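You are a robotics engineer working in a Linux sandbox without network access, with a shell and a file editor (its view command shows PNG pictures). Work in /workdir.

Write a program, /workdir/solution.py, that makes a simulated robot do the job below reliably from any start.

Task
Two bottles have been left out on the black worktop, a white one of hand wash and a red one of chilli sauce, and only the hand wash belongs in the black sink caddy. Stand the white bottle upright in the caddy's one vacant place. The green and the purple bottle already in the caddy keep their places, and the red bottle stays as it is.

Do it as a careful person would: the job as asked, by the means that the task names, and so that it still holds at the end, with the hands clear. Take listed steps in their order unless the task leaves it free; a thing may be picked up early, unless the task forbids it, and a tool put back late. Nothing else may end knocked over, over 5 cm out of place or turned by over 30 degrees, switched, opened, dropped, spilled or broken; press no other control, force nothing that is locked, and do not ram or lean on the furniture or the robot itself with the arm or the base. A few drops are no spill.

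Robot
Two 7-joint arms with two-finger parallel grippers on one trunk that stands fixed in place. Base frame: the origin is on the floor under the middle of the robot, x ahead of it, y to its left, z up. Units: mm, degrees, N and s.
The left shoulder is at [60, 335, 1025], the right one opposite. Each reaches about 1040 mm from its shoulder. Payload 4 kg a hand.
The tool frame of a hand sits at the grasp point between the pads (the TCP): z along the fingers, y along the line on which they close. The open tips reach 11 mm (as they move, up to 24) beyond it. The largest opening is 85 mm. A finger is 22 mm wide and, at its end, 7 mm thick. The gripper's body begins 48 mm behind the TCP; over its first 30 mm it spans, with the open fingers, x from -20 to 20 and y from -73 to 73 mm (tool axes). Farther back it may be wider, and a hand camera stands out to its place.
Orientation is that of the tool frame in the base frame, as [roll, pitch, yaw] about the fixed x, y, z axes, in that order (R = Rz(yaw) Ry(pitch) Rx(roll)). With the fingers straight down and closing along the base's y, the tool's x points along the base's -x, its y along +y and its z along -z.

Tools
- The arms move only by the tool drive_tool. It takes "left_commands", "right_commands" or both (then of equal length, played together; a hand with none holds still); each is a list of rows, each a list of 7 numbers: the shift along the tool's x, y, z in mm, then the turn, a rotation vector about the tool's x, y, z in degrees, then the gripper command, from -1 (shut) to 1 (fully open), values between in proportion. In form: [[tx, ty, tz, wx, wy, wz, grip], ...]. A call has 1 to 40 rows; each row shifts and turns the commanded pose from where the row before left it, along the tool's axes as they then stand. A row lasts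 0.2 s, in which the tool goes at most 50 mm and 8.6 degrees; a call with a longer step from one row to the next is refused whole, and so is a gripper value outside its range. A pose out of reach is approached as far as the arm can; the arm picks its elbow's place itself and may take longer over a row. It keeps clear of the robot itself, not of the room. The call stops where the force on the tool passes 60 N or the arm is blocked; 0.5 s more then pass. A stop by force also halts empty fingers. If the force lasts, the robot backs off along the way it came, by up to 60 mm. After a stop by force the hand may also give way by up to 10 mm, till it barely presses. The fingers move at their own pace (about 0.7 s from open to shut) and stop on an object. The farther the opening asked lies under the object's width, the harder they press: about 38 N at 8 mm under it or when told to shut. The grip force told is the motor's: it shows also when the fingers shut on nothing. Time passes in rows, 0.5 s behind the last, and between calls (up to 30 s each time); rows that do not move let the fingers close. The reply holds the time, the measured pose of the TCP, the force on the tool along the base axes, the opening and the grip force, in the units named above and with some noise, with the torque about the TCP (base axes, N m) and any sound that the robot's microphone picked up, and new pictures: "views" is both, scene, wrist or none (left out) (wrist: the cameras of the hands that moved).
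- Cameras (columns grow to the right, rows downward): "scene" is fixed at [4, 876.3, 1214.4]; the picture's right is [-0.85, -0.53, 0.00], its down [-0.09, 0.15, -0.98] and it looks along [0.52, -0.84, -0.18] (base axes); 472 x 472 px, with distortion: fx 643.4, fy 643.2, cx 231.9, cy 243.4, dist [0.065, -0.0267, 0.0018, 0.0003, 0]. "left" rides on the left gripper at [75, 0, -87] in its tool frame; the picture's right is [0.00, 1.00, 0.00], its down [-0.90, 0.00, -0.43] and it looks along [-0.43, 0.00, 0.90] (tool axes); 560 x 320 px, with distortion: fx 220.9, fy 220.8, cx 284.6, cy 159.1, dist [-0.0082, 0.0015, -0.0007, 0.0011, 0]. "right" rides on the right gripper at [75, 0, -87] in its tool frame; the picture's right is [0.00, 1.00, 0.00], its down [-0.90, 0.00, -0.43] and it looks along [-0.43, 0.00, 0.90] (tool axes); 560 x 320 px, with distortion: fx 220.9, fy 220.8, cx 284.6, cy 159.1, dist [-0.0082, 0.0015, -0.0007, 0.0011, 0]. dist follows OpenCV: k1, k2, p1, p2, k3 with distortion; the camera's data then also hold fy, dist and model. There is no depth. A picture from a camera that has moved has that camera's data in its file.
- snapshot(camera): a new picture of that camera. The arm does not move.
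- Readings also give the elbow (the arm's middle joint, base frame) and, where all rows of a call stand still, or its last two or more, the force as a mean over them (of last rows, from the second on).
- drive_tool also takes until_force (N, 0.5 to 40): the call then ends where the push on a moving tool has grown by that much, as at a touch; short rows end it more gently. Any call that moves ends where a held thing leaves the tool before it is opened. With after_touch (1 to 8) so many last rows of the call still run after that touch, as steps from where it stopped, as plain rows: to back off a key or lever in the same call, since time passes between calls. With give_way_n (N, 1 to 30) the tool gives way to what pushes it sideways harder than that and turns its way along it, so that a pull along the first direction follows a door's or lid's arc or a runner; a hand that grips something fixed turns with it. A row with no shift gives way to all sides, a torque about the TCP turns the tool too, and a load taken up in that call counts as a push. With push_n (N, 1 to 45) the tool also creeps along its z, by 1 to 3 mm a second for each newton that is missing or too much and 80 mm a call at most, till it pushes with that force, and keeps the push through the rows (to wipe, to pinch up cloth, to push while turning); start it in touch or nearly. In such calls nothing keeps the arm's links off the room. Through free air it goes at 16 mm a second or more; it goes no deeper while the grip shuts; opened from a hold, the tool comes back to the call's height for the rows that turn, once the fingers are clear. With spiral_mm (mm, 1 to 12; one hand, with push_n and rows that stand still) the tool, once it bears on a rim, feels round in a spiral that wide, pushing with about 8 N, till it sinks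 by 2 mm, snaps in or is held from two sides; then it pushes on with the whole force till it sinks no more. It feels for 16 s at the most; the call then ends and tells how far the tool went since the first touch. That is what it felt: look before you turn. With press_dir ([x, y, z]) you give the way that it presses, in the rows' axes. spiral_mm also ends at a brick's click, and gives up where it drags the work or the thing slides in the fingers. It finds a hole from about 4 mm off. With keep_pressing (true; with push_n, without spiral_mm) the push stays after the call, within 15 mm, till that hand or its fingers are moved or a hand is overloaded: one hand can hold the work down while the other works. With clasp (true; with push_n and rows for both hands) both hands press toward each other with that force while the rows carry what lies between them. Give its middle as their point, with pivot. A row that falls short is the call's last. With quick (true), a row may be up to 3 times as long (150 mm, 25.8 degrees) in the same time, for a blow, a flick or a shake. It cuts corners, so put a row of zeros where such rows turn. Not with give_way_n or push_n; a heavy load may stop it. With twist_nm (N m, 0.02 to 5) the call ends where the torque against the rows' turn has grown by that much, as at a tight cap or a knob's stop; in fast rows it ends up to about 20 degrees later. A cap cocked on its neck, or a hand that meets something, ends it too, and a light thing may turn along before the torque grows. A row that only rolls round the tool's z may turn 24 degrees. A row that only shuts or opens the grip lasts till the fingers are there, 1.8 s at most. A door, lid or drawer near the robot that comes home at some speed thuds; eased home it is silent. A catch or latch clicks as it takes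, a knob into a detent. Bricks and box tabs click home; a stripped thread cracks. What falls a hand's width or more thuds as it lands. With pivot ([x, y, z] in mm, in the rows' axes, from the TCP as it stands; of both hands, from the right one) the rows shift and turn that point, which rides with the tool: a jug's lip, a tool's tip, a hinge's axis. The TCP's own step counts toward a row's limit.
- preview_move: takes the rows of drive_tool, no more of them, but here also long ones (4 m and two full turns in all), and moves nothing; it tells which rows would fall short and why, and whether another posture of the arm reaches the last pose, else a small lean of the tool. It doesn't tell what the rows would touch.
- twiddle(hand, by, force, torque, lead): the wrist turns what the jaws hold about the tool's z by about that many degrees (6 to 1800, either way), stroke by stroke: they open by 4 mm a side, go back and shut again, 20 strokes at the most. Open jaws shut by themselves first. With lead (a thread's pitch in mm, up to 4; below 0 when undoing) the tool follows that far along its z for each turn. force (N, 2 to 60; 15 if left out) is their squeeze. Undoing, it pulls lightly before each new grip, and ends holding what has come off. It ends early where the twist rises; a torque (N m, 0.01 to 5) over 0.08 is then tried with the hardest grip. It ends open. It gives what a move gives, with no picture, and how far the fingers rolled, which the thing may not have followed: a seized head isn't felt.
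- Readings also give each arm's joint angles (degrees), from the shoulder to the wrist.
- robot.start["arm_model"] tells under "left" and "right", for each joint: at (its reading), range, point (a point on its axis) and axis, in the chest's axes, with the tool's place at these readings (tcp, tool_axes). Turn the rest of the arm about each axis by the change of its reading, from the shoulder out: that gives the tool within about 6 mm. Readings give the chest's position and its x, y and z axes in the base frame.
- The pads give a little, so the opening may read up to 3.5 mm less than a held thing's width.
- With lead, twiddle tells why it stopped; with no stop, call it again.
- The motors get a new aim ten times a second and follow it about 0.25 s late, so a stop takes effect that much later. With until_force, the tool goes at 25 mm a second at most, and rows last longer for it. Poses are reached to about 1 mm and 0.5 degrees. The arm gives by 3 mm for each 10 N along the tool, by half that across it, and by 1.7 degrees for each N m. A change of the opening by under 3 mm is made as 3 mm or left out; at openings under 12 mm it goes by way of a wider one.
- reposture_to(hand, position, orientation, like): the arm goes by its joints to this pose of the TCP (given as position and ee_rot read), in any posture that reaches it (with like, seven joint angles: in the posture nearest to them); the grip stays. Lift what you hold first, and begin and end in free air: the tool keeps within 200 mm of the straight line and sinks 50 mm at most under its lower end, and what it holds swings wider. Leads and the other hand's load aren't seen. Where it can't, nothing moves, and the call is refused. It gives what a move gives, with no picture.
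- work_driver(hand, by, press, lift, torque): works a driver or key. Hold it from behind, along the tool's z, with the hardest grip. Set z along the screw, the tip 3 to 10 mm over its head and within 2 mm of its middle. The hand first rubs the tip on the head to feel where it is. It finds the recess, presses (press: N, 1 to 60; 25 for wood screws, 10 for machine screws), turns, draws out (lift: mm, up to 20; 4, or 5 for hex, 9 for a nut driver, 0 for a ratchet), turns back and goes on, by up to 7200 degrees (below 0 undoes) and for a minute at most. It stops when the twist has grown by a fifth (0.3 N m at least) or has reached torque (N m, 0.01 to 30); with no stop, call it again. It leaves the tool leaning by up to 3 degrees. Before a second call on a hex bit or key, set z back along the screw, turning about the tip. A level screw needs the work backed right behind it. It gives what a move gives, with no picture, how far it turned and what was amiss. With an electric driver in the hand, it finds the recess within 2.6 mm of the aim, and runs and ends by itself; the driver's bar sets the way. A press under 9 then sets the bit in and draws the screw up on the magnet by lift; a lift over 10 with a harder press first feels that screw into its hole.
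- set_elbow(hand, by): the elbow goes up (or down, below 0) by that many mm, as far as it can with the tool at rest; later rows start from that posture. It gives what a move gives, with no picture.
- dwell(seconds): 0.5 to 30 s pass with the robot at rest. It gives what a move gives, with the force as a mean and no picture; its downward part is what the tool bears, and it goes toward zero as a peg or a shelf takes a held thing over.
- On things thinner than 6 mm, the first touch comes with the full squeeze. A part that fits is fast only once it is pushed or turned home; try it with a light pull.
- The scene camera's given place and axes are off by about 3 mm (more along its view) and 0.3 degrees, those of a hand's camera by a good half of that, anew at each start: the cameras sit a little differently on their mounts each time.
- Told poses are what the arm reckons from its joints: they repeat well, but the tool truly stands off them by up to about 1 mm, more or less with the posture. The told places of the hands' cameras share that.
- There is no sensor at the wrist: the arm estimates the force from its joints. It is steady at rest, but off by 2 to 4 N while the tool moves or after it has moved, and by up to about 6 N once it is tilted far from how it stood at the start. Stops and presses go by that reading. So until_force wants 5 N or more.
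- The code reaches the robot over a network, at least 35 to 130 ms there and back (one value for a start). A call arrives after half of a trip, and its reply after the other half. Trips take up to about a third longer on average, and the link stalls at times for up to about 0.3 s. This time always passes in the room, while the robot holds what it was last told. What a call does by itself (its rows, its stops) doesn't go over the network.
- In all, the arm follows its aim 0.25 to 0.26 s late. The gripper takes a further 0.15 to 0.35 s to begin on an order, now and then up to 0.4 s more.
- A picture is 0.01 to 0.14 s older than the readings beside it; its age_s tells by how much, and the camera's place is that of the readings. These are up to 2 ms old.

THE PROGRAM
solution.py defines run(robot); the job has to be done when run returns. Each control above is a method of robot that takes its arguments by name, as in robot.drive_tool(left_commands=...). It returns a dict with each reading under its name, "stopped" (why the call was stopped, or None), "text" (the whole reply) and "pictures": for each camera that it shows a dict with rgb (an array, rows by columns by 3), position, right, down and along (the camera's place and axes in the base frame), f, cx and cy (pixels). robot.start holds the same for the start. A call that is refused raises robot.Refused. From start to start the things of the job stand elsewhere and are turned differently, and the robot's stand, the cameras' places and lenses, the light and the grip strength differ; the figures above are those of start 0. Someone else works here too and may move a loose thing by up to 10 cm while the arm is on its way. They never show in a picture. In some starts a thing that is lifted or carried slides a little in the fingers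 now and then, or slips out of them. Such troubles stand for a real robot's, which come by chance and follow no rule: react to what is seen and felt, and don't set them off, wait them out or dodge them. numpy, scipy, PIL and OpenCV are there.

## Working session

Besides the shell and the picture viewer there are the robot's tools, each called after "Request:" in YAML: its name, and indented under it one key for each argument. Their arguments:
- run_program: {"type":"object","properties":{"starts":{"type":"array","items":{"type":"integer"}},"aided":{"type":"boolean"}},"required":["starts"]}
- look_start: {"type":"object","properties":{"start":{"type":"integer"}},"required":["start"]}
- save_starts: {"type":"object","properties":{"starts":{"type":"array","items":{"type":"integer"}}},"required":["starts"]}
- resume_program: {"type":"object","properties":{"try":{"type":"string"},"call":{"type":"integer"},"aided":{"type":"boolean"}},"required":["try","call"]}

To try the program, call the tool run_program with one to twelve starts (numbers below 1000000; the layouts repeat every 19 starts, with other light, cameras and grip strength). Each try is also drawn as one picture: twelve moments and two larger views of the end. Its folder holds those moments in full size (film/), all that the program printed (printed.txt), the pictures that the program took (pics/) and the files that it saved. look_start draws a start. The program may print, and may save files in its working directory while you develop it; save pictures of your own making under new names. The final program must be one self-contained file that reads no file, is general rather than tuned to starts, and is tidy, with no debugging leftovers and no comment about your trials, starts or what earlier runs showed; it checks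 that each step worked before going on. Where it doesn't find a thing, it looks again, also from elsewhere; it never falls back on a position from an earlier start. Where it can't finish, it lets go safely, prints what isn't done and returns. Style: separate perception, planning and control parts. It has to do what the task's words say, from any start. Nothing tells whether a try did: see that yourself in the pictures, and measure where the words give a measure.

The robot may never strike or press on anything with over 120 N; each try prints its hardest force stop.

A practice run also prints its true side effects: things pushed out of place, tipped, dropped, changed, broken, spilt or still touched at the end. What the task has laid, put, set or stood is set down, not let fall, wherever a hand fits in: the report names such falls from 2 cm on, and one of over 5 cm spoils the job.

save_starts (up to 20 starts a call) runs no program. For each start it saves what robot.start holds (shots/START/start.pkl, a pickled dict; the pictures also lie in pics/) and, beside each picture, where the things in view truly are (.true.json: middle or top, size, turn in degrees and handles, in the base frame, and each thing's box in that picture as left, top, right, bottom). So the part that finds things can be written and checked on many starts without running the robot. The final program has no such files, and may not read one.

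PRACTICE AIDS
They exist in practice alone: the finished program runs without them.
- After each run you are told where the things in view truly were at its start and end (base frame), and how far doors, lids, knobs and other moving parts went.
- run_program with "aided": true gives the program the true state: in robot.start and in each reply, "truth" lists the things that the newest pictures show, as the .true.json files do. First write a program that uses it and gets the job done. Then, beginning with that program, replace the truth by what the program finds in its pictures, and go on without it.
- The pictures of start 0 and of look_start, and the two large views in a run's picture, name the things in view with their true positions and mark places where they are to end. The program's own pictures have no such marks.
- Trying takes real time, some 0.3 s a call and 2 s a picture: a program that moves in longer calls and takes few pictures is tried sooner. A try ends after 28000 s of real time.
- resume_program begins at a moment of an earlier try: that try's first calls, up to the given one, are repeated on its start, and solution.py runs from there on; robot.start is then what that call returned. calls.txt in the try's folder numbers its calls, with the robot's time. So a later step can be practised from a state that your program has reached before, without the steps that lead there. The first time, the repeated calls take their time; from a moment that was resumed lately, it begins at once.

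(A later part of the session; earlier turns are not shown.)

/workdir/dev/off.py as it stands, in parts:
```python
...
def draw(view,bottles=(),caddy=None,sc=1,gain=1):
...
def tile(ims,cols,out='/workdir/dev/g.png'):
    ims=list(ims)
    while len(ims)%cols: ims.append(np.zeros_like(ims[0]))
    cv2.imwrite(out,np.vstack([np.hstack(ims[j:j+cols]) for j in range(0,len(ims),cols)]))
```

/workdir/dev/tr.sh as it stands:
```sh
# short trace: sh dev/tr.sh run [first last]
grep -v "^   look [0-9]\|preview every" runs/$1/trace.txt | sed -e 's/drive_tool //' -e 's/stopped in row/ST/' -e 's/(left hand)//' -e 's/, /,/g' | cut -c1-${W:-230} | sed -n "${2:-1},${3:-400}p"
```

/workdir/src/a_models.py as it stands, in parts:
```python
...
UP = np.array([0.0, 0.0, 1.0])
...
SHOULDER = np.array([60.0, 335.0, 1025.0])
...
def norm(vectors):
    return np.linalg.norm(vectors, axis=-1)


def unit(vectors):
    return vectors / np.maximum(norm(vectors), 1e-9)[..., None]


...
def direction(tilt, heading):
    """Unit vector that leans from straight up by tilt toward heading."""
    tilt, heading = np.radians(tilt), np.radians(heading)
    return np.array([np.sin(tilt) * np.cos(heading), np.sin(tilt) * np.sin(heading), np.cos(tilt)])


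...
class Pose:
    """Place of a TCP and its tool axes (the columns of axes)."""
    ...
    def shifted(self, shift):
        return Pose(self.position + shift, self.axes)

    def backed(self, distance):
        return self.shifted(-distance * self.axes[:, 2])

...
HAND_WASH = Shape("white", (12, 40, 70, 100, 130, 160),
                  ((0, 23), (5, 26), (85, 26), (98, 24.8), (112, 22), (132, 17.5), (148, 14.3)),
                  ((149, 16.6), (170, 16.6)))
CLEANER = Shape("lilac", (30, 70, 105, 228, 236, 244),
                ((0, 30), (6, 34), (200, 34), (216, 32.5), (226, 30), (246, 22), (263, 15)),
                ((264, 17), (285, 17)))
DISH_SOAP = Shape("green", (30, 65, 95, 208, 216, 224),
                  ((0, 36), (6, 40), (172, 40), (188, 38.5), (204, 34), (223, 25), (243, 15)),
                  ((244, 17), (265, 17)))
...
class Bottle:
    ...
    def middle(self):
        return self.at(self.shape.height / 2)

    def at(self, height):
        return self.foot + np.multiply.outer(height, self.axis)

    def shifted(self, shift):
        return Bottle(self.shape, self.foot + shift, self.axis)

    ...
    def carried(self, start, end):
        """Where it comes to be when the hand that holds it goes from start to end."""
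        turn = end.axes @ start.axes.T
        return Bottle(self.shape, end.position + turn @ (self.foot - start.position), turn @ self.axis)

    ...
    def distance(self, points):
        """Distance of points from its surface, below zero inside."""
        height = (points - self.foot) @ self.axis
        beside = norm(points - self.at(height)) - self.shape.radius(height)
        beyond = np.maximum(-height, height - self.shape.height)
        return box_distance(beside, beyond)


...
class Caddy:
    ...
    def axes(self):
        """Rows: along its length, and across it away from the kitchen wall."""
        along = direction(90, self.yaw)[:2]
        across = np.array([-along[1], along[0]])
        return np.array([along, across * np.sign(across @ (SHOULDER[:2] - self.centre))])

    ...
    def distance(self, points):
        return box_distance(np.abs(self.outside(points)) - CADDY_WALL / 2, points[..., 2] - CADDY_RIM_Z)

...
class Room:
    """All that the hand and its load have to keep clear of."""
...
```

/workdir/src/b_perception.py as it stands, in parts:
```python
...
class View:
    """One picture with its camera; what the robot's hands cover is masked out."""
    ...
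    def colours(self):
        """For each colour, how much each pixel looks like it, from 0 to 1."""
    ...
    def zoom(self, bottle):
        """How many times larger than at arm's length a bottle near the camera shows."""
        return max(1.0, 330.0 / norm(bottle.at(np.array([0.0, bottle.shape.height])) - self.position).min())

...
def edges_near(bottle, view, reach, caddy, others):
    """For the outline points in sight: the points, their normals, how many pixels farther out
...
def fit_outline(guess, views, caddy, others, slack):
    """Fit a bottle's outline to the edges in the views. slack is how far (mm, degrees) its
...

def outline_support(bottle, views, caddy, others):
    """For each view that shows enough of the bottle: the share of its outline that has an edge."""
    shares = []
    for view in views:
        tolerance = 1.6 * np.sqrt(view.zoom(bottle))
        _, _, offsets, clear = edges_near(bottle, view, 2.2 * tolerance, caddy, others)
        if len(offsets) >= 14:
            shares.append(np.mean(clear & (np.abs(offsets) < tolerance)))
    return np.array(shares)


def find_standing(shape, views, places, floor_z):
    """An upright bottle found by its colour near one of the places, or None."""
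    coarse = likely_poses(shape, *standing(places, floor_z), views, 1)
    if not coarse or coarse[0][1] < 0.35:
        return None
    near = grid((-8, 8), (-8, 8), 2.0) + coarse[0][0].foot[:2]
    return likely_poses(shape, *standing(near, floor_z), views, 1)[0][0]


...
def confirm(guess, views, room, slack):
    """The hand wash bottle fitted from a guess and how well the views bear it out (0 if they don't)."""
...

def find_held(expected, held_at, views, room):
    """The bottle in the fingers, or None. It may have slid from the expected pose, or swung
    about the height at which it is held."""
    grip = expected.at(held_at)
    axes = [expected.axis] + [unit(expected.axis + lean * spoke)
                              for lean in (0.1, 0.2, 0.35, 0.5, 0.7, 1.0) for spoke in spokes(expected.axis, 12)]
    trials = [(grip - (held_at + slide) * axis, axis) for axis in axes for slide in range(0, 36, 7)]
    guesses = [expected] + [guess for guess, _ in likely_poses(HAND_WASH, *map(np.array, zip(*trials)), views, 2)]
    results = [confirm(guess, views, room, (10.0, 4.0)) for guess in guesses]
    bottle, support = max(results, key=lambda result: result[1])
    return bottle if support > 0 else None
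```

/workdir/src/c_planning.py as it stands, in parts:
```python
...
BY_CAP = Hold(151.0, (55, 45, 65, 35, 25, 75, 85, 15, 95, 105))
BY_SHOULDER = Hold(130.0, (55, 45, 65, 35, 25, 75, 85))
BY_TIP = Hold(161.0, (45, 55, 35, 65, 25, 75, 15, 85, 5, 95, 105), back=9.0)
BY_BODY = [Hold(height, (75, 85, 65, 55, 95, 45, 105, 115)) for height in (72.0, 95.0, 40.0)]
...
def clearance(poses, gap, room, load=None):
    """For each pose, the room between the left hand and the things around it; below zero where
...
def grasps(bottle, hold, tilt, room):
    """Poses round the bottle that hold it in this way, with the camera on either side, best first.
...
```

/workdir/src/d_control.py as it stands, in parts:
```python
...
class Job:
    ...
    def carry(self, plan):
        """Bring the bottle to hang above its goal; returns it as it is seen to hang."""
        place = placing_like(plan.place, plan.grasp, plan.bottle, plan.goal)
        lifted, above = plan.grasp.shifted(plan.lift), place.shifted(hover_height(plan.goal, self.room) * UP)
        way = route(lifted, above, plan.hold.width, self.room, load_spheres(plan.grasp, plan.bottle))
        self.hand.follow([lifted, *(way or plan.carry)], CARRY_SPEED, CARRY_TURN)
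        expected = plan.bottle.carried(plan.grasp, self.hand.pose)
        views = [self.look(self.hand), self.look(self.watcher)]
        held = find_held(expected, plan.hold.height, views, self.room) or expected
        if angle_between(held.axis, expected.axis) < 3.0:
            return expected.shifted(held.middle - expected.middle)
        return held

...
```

```bash
cd /workdir && W=420 sh dev/tr.sh 013_start7 | grep -v "find_caddy\|find_sauce\|vacant\|gap 8[45]" | sed -e 's/ el \[[^]]*\]//' | cut -c1-420 | head -70; grep -h "find_hand" runs/014*/trace.txt runs/015*/trace.txt
```

```text
39.8 left [747.9,-46.3,1190.1] [148.5,-23.4,5.2] gap 0.0 Fz 1.2 q [21,56,-16,1,-3,88,-25] ([652.0,-100.0,846.0],90) 
   find_hand_wash [2.8s] -> B(mid [653.3,-100.3,846.0] tilt 90.6 az -124)
   choose_plan [0.2s] -> Plan(h 151.0/12.5 b B(mid [653.3,-100.3,846.0] tilt 90.0 az -124) goal B(mid [752.3,-170.2,909.0] tilt 0.0 az 0) grasp P([615.0,-155.0,852.0] z [0.19,-0.03,-0.98] x [-0.55,-0.83,-0.09]) place P([747.0,-168.0,976.0] z [0.91,-0.41,-0.09] x [0.08,-0.04,1.0]) lift [0.0,0.0,40.0] carry [[747.0,-78.0,1297.0],[747.0,-168.0,1297.0],[747.0,-168.0,1137.0]])
59.0 left [599.6,-152.8,930.8] [-169.8,4.8,-123.8] gap 58.3 Fz 1.2 q [38,61,-26,32,30,82,72] ([652.0,-100.0,846.0],90) 
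   look_again B(mid [651.2,-98.1,846.0] tilt 90.0 az -124)
61.0 left [612.4,-152.8,852.1] [-169.9,4.8,-123.3] gap 58.3 Fz 0.4 q [37,65,-24,37,30,73,70] ([652.0,-100.0,846.0],90) 
   look_again B(mid [651.2,-98.2,846.0] tilt 90.0 az -124)
62.7 left [612.5,-152.7,851.6] [-170.0,4.7,-123.3] gap 33.2 Fz 0.5 q [37,65,-25,37,30,73,70] ([652.0,-99.0,846.0],90) 
69.1 left [745.5,-169.1,1136.6] [-178.3,-85.2,-26.2] gap 33.2 Fz -3.9 q [59,45,30,81,-24,-25,0] ([775.0,-185.0,1075.0],21) 
   find_held [0.3s] -> B(mid [762.0,-175.0,1063.3] tilt 2.1 az -128)
71.0 left [737.0,-163.1,1137.1] [175.2,-85.2,-19.8] gap 33.2 Fz -4.1 q [59,44,29,84,-23,-26,0] ([766.0,-179.0,1075.0],21) 
72.8 left [737.0,-162.3,1008.1] [174.1,-85.2,-18.7] gap 33.2 Fz -2.6 q [56,55,24,88,-22,-42,-6] ([760.0,-176.0,944.0],17) 
75.8 left [736.8,-164.1,975.2] [176.0,-85.6,-20.6] gap 33.2 Fz 0.4 q [57,59,25,87,-23,-45,-7] ([760.0,-177.0,911.0],17) ST 10 : the force on the tool changed by as muc
77.7 left [736.1,-165.0,974.6] [178.0,-85.1,-22.6] gap 58.3 Fz 0.4 q [57,59,25,87,-23,-44,-7] ([780.0,-191.0,909.0],0) 
79.6 left [662.9,-131.5,981.1] [177.9,-85.1,-22.4] gap 58.3 Fz -0.4 q [62,53,24,104,-23,-54,-8] ([780.0,-191.0,909.0],0) 
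84.2 left [419.7,149.8,1228.6] [179.7,-45.0,-9.7] gap 58.3 Fz 0.9 q [130,37,144,103,-40,66,25] ([780.0,-191.0,909.0],0) 
   find_hand_wash [0.5s] -> B(mid [781.1,-191.0,909.0] tilt 0.5 az 155)
   choose_plan [0.5s] -> Plan(h 161.0/12.5 b B(mid [780.6,-190.8,909.0] tilt 0.0 az 0) goal B(mid [701.9,33.9,905.0] tilt 0.0 az 0) grasp P([772.0,-191.0,986.0] z [1.0,-0.0,-0.09] x [0.09,-0.0,1.0]) place P([694.0,38.0,982.0] z [0.86,-0.5,-0.09] x [0.08,-0.04,1.0]) lift [-25.0,0.0,161.0] carry [[720.0,-76.0,1147.0],[694.0,38.0,1092.0],[694.0,38.0,1022.0]])
101.5 left [692.0,-191.2,990.9] [178.0,-84.9,1.9] gap 58.3 Fz 0.9 q [87,83,78,69,20,19,-101] ([780.0,-191.0,909.0],0) 
   look_again B(mid [779.1,-191.8,909.0] tilt 0.0 az 0)
103.5 left [769.9,-191.8,986.2] [178.5,-84.9,1.5] gap 58.3 Fz -1.1 q [76,84,76,55,19,22,-98] ([780.0,-191.0,909.0],0) 
   look_again B(mid [780.2,-192.1,909.0] tilt 0.0 az 0)
105.9 left [769.6,-191.8,985.6] [-177.8,-85.0,-2.2] gap 33.2 Fz -1.1 q [76,84,76,55,19,22,-98] ([780.0,-191.0,909.0],0) 
112.2 left [692.7,40.1,1022.7] [179.2,-85.1,-29.0] gap 33.2 Fz -3.8 q [58,55,58,119,14,-73,-48] ([702.0,35.0,946.0],0) 
   find_held [0.3s] -> B(mid [701.2,35.1,945.9] tilt 0.9 az -144)
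113.4 left [692.8,38.1,1021.9] [-174.7,-85.1,-35.1] gap 33.2 Fz -3.6 q [58,55,58,119,14,-73,-48] ([703.0,34.0,946.0],1) 
114.2 left [693.7,39.0,1005.3] [-175.3,-85.1,-34.5] gap 33.2 Fz -1.9 q [57,58,57,119,12,-75,-48] ([704.0,35.0,929.0],1) 
116.5 left [693.7,38.6,981.3] [-176.6,-85.4,-33.2] gap 33.2 Fz -0.7 q [56,61,54,119,9,-78,-47] ([704.0,34.0,905.0],0) ST 9 : the force on the tool changed by as much
118.4 left [693.5,38.6,980.4] [-175.8,-84.9,-34.0] gap 58.3 Fz 0.0 q [56,61,55,119,9,-77,-47] ([703.0,35.0,905.0],0) 
120.0 left [624.1,78.1,988.2] [-176.0,-84.9,-33.8] gap 58.3 Fz -0.7 q [57,58,56,134,12,-90,-45] ([703.0,35.0,905.0],0) 
123.8 left [421.3,152.3,1229.8] [179.8,-45.1,-9.9] gap 58.3 Fz -0.1 q [126,39,145,103,136,-68,-151] ([703.0,35.0,905.0],0) 
   find_hand_wash [0.5s] -> B(mid [704.3,34.7,904.7] tilt 0.3 az 171)
   choose_plan [0.0s] -> Plan(h 151.0/12.5 b B(mid [704.0,34.8,905.0] tilt 0.0 az 0) goal B(mid [757.6,-174.9,909.0] tilt 0.0 az 0) grasp P([704.0,35.0,971.0] z [0.77,-0.28,-0.57] x [0.54,-0.2,0.82]) place P([758.0,-175.0,975.0] z [0.81,-0.14,-0.57] x [0.56,-0.1,0.82]) lift [0.0,0.0,40.0] carry [[731.0,-70.0,1136.0],[758.0,-175.0,1136.0]])
144.1 left [643.5,58.8,1017.3] [-179.7,-55.2,-20.4] gap 58.3 Fz 0.2 q [50,24,30,112,28,-10,-39] ([703.0,35.0,905.0],0) 
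   look_again B(mid [701.7,34.6,905.0] tilt 0.0 az 0)
146.2 left [701.9,34.9,970.8] [-179.5,-55.0,-20.3] gap 58.3 Fz 0.3 q [44,35,25,102,27,-12,-40] ([703.0,35.0,905.0],0) 
   look_again B(mid [702.6,33.9,905.0] tilt 0.0 az 0)
148.4 left [701.8,34.5,971.2] [179.7,-55.1,-19.7] gap 32.9 Fz 0.3 q [44,35,24,102,28,-12,-40] ([703.0,35.0,905.0],0) 
151.7 left [756.8,-175.5,1135.4] [-179.9,-55.1,-10.1] gap 32.9 Fz -2.9 q [49,51,11,34,26,50,-44] ([758.0,-175.0,1069.0],1) 
   find_held [0.3s] -> B(mid [758.4,-176.0,1069.7] tilt 0.9 az -135)
153.0 left [755.9,-174.1,1135.0] [180.0,-55.0,-10.1] gap 32.9 Fz -2.8 q [49,51,11,35,26,50,-44] ([757.0,-174.0,1069.0],1) 
154.9 left [755.1,-175.1,1009.7] [179.2,-54.9,-9.5] gap 32.9 Fz -2.8 q [53,54,18,53,30,32,-58] ([756.0,-175.0,943.0],0) 
157.8 left [756.7,-175.6,975.1] [179.2,-55.0,-9.5] gap 32.9 Fz 0.6 q [54,56,21,56,31,28,-62] ([758.0,-175.0,909.0],0) ST 12 : the force on the tool changed by as muc
159.2 left [756.7,-175.5,975.1] [179.2,-55.0,-9.5] gap 58.0 Fz 0.5 q [54,56,21,56,31,28,-62] ([758.0,-175.0,909.0],0) 
160.9 left [691.9,-163.6,1020.9] [179.2,-55.0,-9.5] gap 58.0 Fz -0.2 q [62,47,26,68,33,27,-65] ([758.0,-175.0,909.0],0) 
164.3 left [418.0,149.8,1229.2] [179.9,-45.0,-9.8] gap 58.0 Fz 0.4 q [72,-17,18,103,39,63,-53] ([758.0,-175.0,909.0],0) 
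   find_hand_wash [0.5s] -> B(mid [758.3,-175.5,908.8] tilt 0.4 az 158)
   find_hand_wash [10.8s] -> B(mid [697.2, -171.3, 890.8] tilt 52.5 az 77)
   find_hand_wash [11.8s] -> B(mid [738.3, -220.7, 891.1] tilt 52.3 az 107)
```

View /workdir/runs/013_start7/film.png

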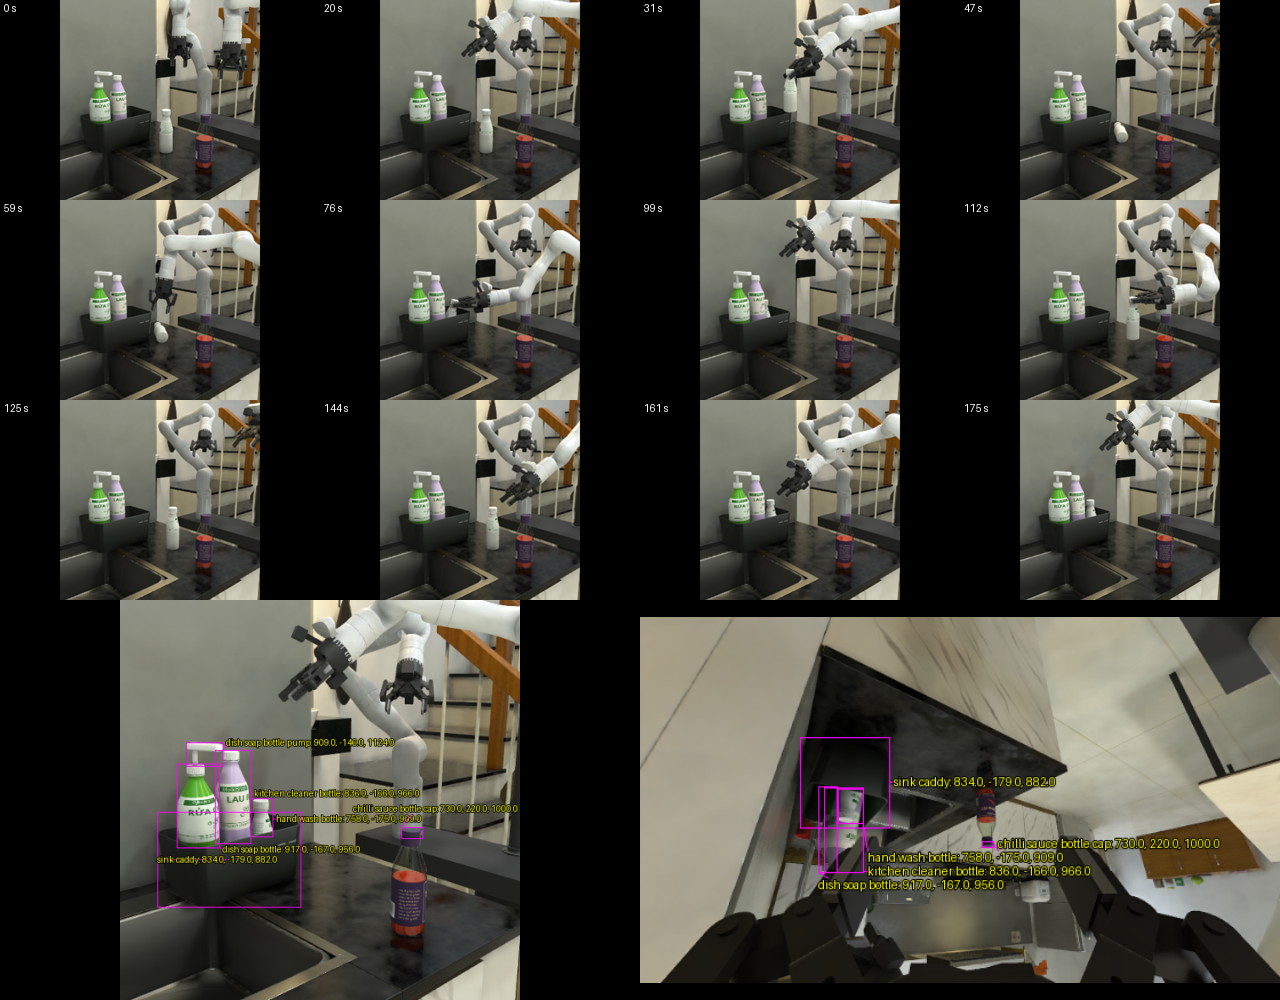

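```bash
cd /workdir && cat > dev/t2.py <<'E'
exec(open('dev/off.py').read())
L=pickle.load(open('runs/013_start7/log.pkl','rb'))
i=[k for k,e in enumerate(L) if e['by']=='carry'][0]
V=[View(e['pic'],e['hands']) for e in L[i:i+2]]
B=lambda s,x,y,z:Bottle(s,np.array([x,y,z],float),UP)
room=Room(Caddy(np.array([831,-175.]),0),B(CLEANER,828,-165,824),B(DISH_SOAP,914,-165,824),None)
exp=B(HAND_WASH,751,-171,985)
h=find_held(exp,151.,V,room); print(h,outline_support(h,V,room.caddy,room.bottles))
ax=unit(exp.at(151)-np.array([775,-185,1075.])); t=Bottle(HAND_WASH,np.array([775,-185,1075.])-85*ax,ax); print(t.tilt)
t2,s=confirm(t,V,room,(10.,4.)); print(t2.middle,t2.tilt,s,outline_support(t2,V,room.caddy,room.bottles))
tile([draw(v,[b]) for b in (h,t2) for v in V]+[np.dstack([np.nan_to_num(v.colours['white'])*255]*3).astype('u1') for v in V],2)
E
python3 dev/t2.py
```

```text
Bottle(shape=Shape(colour='white', marks=(12, 40, 70, 100, 130, 160), body=((0, 23), (5, 26), (85, 26), (98, 24.8), (112, 22), (132, 17.5), (148, 14.3)), cap=((149, 16.6), (170, 16.6))), foot=array([ 763.79433204, -173.90176843,  978.54958183]), axis=array([-0.02440588, -0.01879989,  0.99952535])) [1.   0.16]
24.488788852697574
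[ 773.33278164 -185.20936061 1075.03238721] 22.542219350845254 0.0 [1.  0.6]
```

View /workdir/dev/g.png

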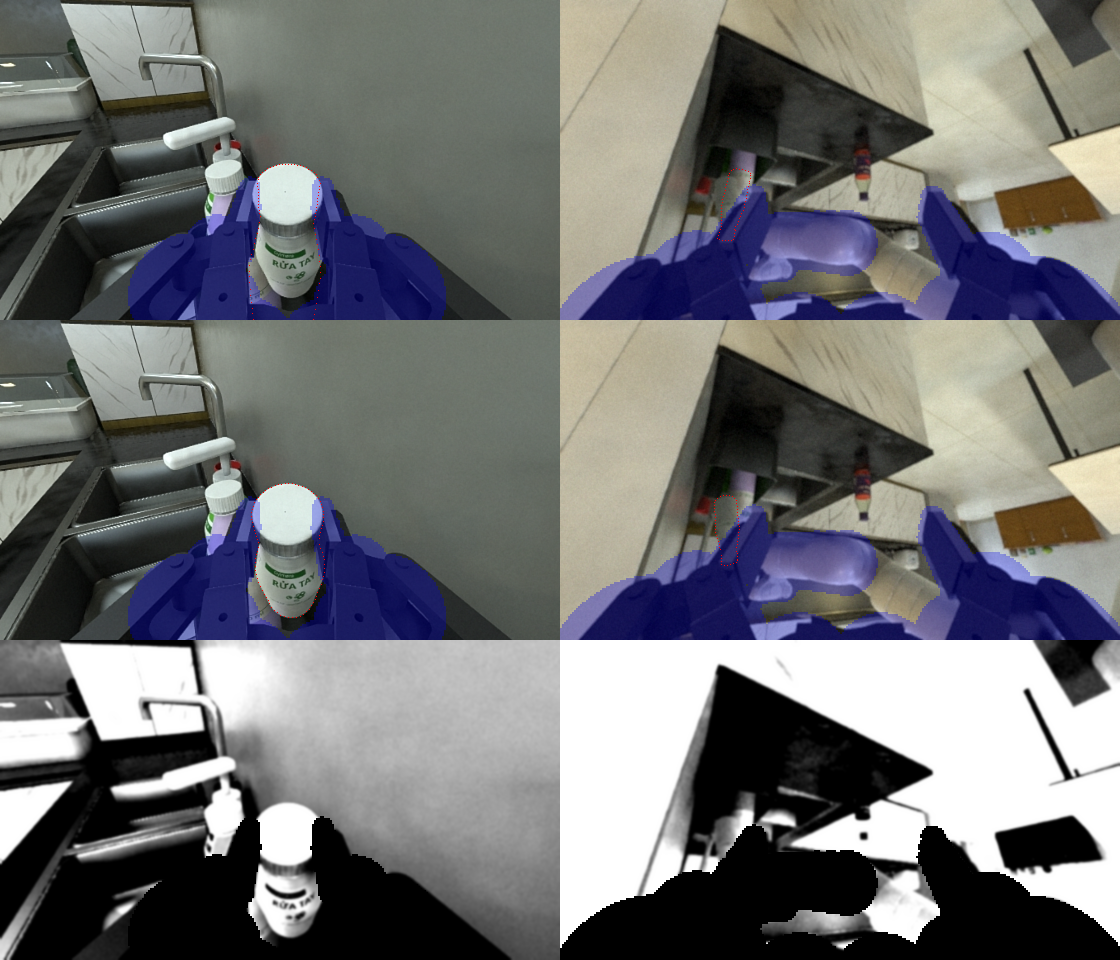

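```bash
cd /workdir && python3 - <<'E'
s=open('src/b_perception.py').read()
old=s[s.index("def find_held"):]
new='''def find_held(expected, pose, views, room):
    """The bottle in the fingers of a hand at this pose, or None. It may have slid from where it
    is expected, or swung about the line on which the fingers close."""
    best, most = None, 12.0
    for swing, slide in [(0, 0), (0, 15), *product((10, -10, 22, -22, 36, -36, 52, -52), (5,))]:
        turn = Rotation.from_rotvec(swing * pose.axes[:, 1], degrees=True).as_matrix()
        guess = expected.shifted(-slide * expected.axis).carried(pose, Pose(pose.position, turn @ pose.axes))
        bottle = fit_outline(guess, views, room.caddy, room.bottles, (10.0, 4.0))
        hits = outline_hits(bottle, views, room.caddy, room.bottles)
        evidence = sum(found.sum() - 0.5 * (~found).sum() for found in hits)
        if evidence > most and bottle.distance(pose.position) < 5.0:
            best, most = bottle, 1.1 * evidence + 3.0  # a larger swing has to fit clearly better
    return best


'''
s=s.replace(old,new)
old=s[s.index("def outline_support"):s.index("def find_standing")]
new='''def outline_hits(bottle, views, caddy, others):
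    """For each view: which of the bottle's outline points in sight have an edge."""
    hits = []
    for view in views:
        tolerance = 1.6 * np.sqrt(view.zoom(bottle))
        _, _, offsets, clear = edges_near(bottle, view, 2.2 * tolerance, caddy, others)
        hits.append(clear & (np.abs(offsets) < tolerance))
    return hits


def outline_support(bottle, views, caddy, others):
    """For each view that shows enough of the bottle: the share of its outline that has an edge."""
    return np.array([found.mean() for found in outline_hits(bottle, views, caddy, others) if len(found) >= 14])


'''
s=s.replace(old,new)
open('src/b_perception.py','w').write(s)
s=open('src/d_control.py').read()
s=s.replace("find_held(expected, plan.hold.height, views, self.room)","find_held(expected, self.hand.pose, views, self.room)")
open('src/d_control.py','w').write(s)
E
cat > dev/t5.py <<'E'
# find_held on all logged carries
exec(open('dev/off.py').read())
B=lambda s,x,y,z:Bottle(s,np.array([x,y,z],float),UP)
for f in sorted(sum((glob.glob(f'runs/{p}*/log.pkl') for p in sys.argv[1:]),[])):
    L=pickle.load(open(f,'rb'))
    for i in [k for k,e in enumerate(L) if e['by']=='carry' and e['side']=='left']:
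        V=[View(e['pic'],e['hands']) for e in L[i:i+2]]
        pose=Pose(*L[i]['pose']); T={t['name']:t for e in L[:i+3] for t in e['truth'] if 'centre' in t}
        c=np.array(T['kitchen cleaner bottle']['centre'][:2])+[3,-10]
        room=Room(Caddy(c,0),B(CLEANER,c[0]-3,c[1]+10,824),B(DISH_SOAP,c[0]+83,c[1]+10,824),None)
        w=[t for t in L[i+2 if i+2<len(L) and False else i]['truth'] if t['name']=='hand wash bottle'][0]
        exp=Bottle(HAND_WASH,pose.position-151*UP,UP); t=time.time()
        h=find_held(exp,pose,V,room)
        print(f[5:-8],None if h is None else ((h.middle-w['centre']).round(1),round(h.tilt,1),[f'{x.sum()}/{len(x)}' for x in outline_hits(h,V,room.caddy,room.bottles)]),'true tilt',w['tilt'],'slide',round(exp.middle[2]-w['centre'][2]),'%.1fs'%(time.time()-t))
E
python3 dev/t5.py 008 010 011 012 013
cat > dev/t4.py <<'E'
exec(open('dev/off.py').read())
B=lambda s,x,y,z:Bottle(s,np.array([x,y,z],float),UP)
for c,mid,tilt,az in (((781,-175),(697.2,-171.3,890.8),52.5,77),((831,-225),(738.3,-220.7,891.1),52.3,107)):
    room=Room(Caddy(np.array(c,float),0),B(CLEANER,c[0]-3,c[1]+10,824),B(DISH_SOAP,c[0]+83,c[1]+10,824),None)
    ax=direction(tilt,az); b=Bottle(HAND_WASH,np.array(mid)-85*ax,ax); print(b.at(151),b.at(170))
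    for hold in (BY_TIP,BY_CAP,BY_SHOULDER,*BY_BODY[:2]):
        hold=replace(hold,play=7.,least_room=-50.)
        for tilt in sorted(hold.tilts):
            gs=grasps(b,hold,tilt,room)
            if gs:
                cl=[min(clearance([g,g.backed(16),g.backed(40),g.backed(80),g.shifted(32*UP),g.shifted(80*UP),g.shifted(160*UP)],hold.gap,room).min(),clearance([g],hold.width,room)[0]) for g in gs]
                g=gs[np.argmax(cl)]
                if max(cl)>-7: print('  ',hold.height,tilt,len(gs),g.axes[:,2].round(2),clearance([g,g.backed(16),g.backed(40),g.backed(80),g.shifted(80*UP),g.shifted(160*UP)],hold.gap,room).round(),round(norm(g.position-309*g.axes[:,2]-SHOULDER)))
E
python3 dev/t4.py
```

```text
008_start0 (array([-0.8,  1.1, -1.1]), np.float64(0.4), ['38/38', '14/31']) true tilt 0 slide -1 0.7s
008_start1 (array([ 2.9,  0.6, -1.1]), np.float64(0.5), ['37/37', '25/47']) true tilt 0 slide -2 0.7s
008_start18 (array([ 1.7, -0.2,  3.6]), np.float64(0.5), ['37/37', '24/37']) true tilt 0 slide 7 0.7s
010_start21 (array([-0. ,  0.7,  2.8]), np.float64(1.3), ['37/37', '11/31']) true tilt 0 slide 0 0.6s
010_start22 (array([-2.9, -0.2,  5.1]), np.float64(0.4), ['38/38', '23/50']) true tilt 0 slide 5 0.7s
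010_start23 (array([ 0.3, -0.1, -0.8]), np.float64(0.3), ['35/36', '29/48']) true tilt 0 slide 1 0.7s
010_start24 (array([1.9, 0.1, 1.9]), np.float64(1.1), ['37/37', '31/41']) true tilt 0 slide 9 0.7s
010_start25 (array([-0.1, -0.1,  3.5]), np.float64(1.9), ['28/28', '26/46']) true tilt 0 slide -1 0.6s
010_start26 (array([-1.6, -0.7,  3.3]), np.float64(0.7), ['37/37', '19/30']) true tilt 0 slide 1 0.6s
010_start27 (array([0.4, 2.8, 0.8]), np.float64(0.5), ['36/37', '21/39']) true tilt 0 slide 8 0.6s
010_start28 (array([-1. , -0.3,  3.6]), np.float64(0.3), ['37/37', '17/37']) true tilt 0 slide 0 0.7s
011_start0 (array([-0.5,  1.6, -1.1]), np.float64(0.8), ['38/38', '13/26']) true tilt 0 slide 0 0.7s
011_start1 (array([ 3.4,  0.1, -0.6]), np.float64(0.9), ['36/36', '31/46']) true tilt 0 slide 3 0.7s
011_start2 (array([-0.7,  0.3, -2.9]), np.float64(0.7), ['37/38', '8/29']) true tilt 0 slide -1 0.7s
011_start4 (array([1.3, 1. , 0. ]), np.float64(0.4), ['37/37', '28/43']) true tilt 0 slide 0 0.6s
011_start5 (array([ 4.1,  2.9, -3.8]), np.float64(0.8), ['36/36', '7/31']) true tilt 0 slide 0 0.6s
012_start0 (array([-0.8,  1.2,  0.8]), np.float64(1.5), ['37/37', '11/24']) true tilt 1 slide 0 0.6s
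012_start5 (array([ 4.2,  3. , -4.1]), np.float64(0.9), ['36/36', '10/29']) true tilt 0 slide 0 0.6s
012_start6 (array([ 1. , -0.4,  1.7]), np.float64(1.5), ['37/37', '35/49']) true tilt 0 slide 8 0.6s
013_start7 (array([-0.8, -0.5, -0.8]), np.float64(22.3), ['38/38', '16/25']) true tilt 22 slide -4 0.7s
013_start7 (array([-2.5,  0.1,  1.3]), np.float64(0.9), ['16/16', '32/33']) true tilt 0 slide 11 0.6s
013_start7 (array([ 0.4, -0.9,  0.6]), np.float64(0.9), ['36/36', '7/25']) true tilt 1 slide 0 0.7s
[ 708.97873424 -120.28069679  930.97825431] [ 712.36958198 -105.59332163  942.54472147]
   161.0 15 16 [-0.04 -0.9  -0.43] [-6. -6.  6. 44. 25. 43.] 684
   161.0 25 24 [ 0.21 -0.88 -0.44] [-5. -5. 15. 45. 37. 51.] 612
   161.0 35 26 [ 0.35 -0.87 -0.34] [-5. -5. 15. 38. 37. 52.] 566
   161.0 45 26 [ 0.02 -1.    0.1 ] [-5. -5.  6. 46. 21. 38.] 669
   161.0 55 21 [ 0.7  -0.63 -0.35] [-6. -6.  8. 32. 33. 50.] 496
   161.0 65 18 [ 0.81 -0.53 -0.26] [-6. -6.  4. 25. 34. 51.] 483
   161.0 75 14 [ 0.89 -0.42 -0.16] [-7. -6.  0. 18. 33. 51.] 484
   151.0 15 16 [ 0.08 -0.8  -0.59] [-4. -4.  2. 33. 27. 44.] 663
   151.0 25 24 [ 0.23 -0.84 -0.49] [-4. -4.  2. 32. 30. 39.] 612
   151.0 35 26 [ 0.39 -0.82 -0.42] [-6. -6.  1. 27. 29. 39.] 567
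[ 723.03212937 -170.76104538  931.46078465] [ 718.63683328 -156.38467965  943.07979842]
   161.0 5 60 [ 0.25 -0.8  -0.54] [-6. -5. 10. 49. 54. 71.] 636
   161.0 15 40 [ 0.42 -0.8  -0.43] [-6. -4. 14. 49. 46. 83.] 584
   161.0 25 36 [ 0.53 -0.8  -0.3 ] [-5. -3. 14. 49. 47. 84.] 551
   161.0 35 34 [ 0.62 -0.77 -0.15] [-6. -4. 13. 48. 47. 83.] 530
   161.0 45 27 [ 0.76 -0.64 -0.07] [-6. -5. 13. 48. 42. 86.] 515
   161.0 55 15 [ 0.92 -0.19 -0.35] [-6. -6. 15. 49. 41. 80.] 572
   161.0 65 12 [ 0.92  0.03 -0.38] [-6. -5. 14. 47. 41. 76.] 628
   161.0 75 8 [ 0.98  0.09 -0.16] [-6. -5. 11. 43. 39. 79.] 632
   161.0 85 6 [ 0.93  0.32 -0.19] [-6. -6.  7. -5. 20. 20.] 704
   151.0 15 40 [ 0.44 -0.77 -0.46] [-4. -4.  2. 32. 39. 68.] 592
   151.0 25 36 [ 0.57 -0.75 -0.34] [-5. -5.  1. 33. 39. 68.] 559
   151.0 35 32 [ 0.74 -0.45 -0.5 ] [-6. -6.  2. 34. 36. 66.] 572
   151.0 45 25 [ 0.84 -0.33 -0.43] [-6. -6.  2. 35. 36. 66.] 573
   151.0 55 15 [ 0.92 -0.19 -0.35] [-6. -6.  2. 35. 34. 66.] 586
   151.0 65 12 [ 0.96 -0.05 -0.26] [-6. -6.  1. 32. 31. 67.] 610
   151.0 75 8 [ 0.94  0.18 -0.29] [-7. -7.  3. 28. 33. 59.] 674
   130.0 65 11 [ 0.86  0.11 -0.5 ] [-6. -6.  0. 22. 26. 52.] 688
```

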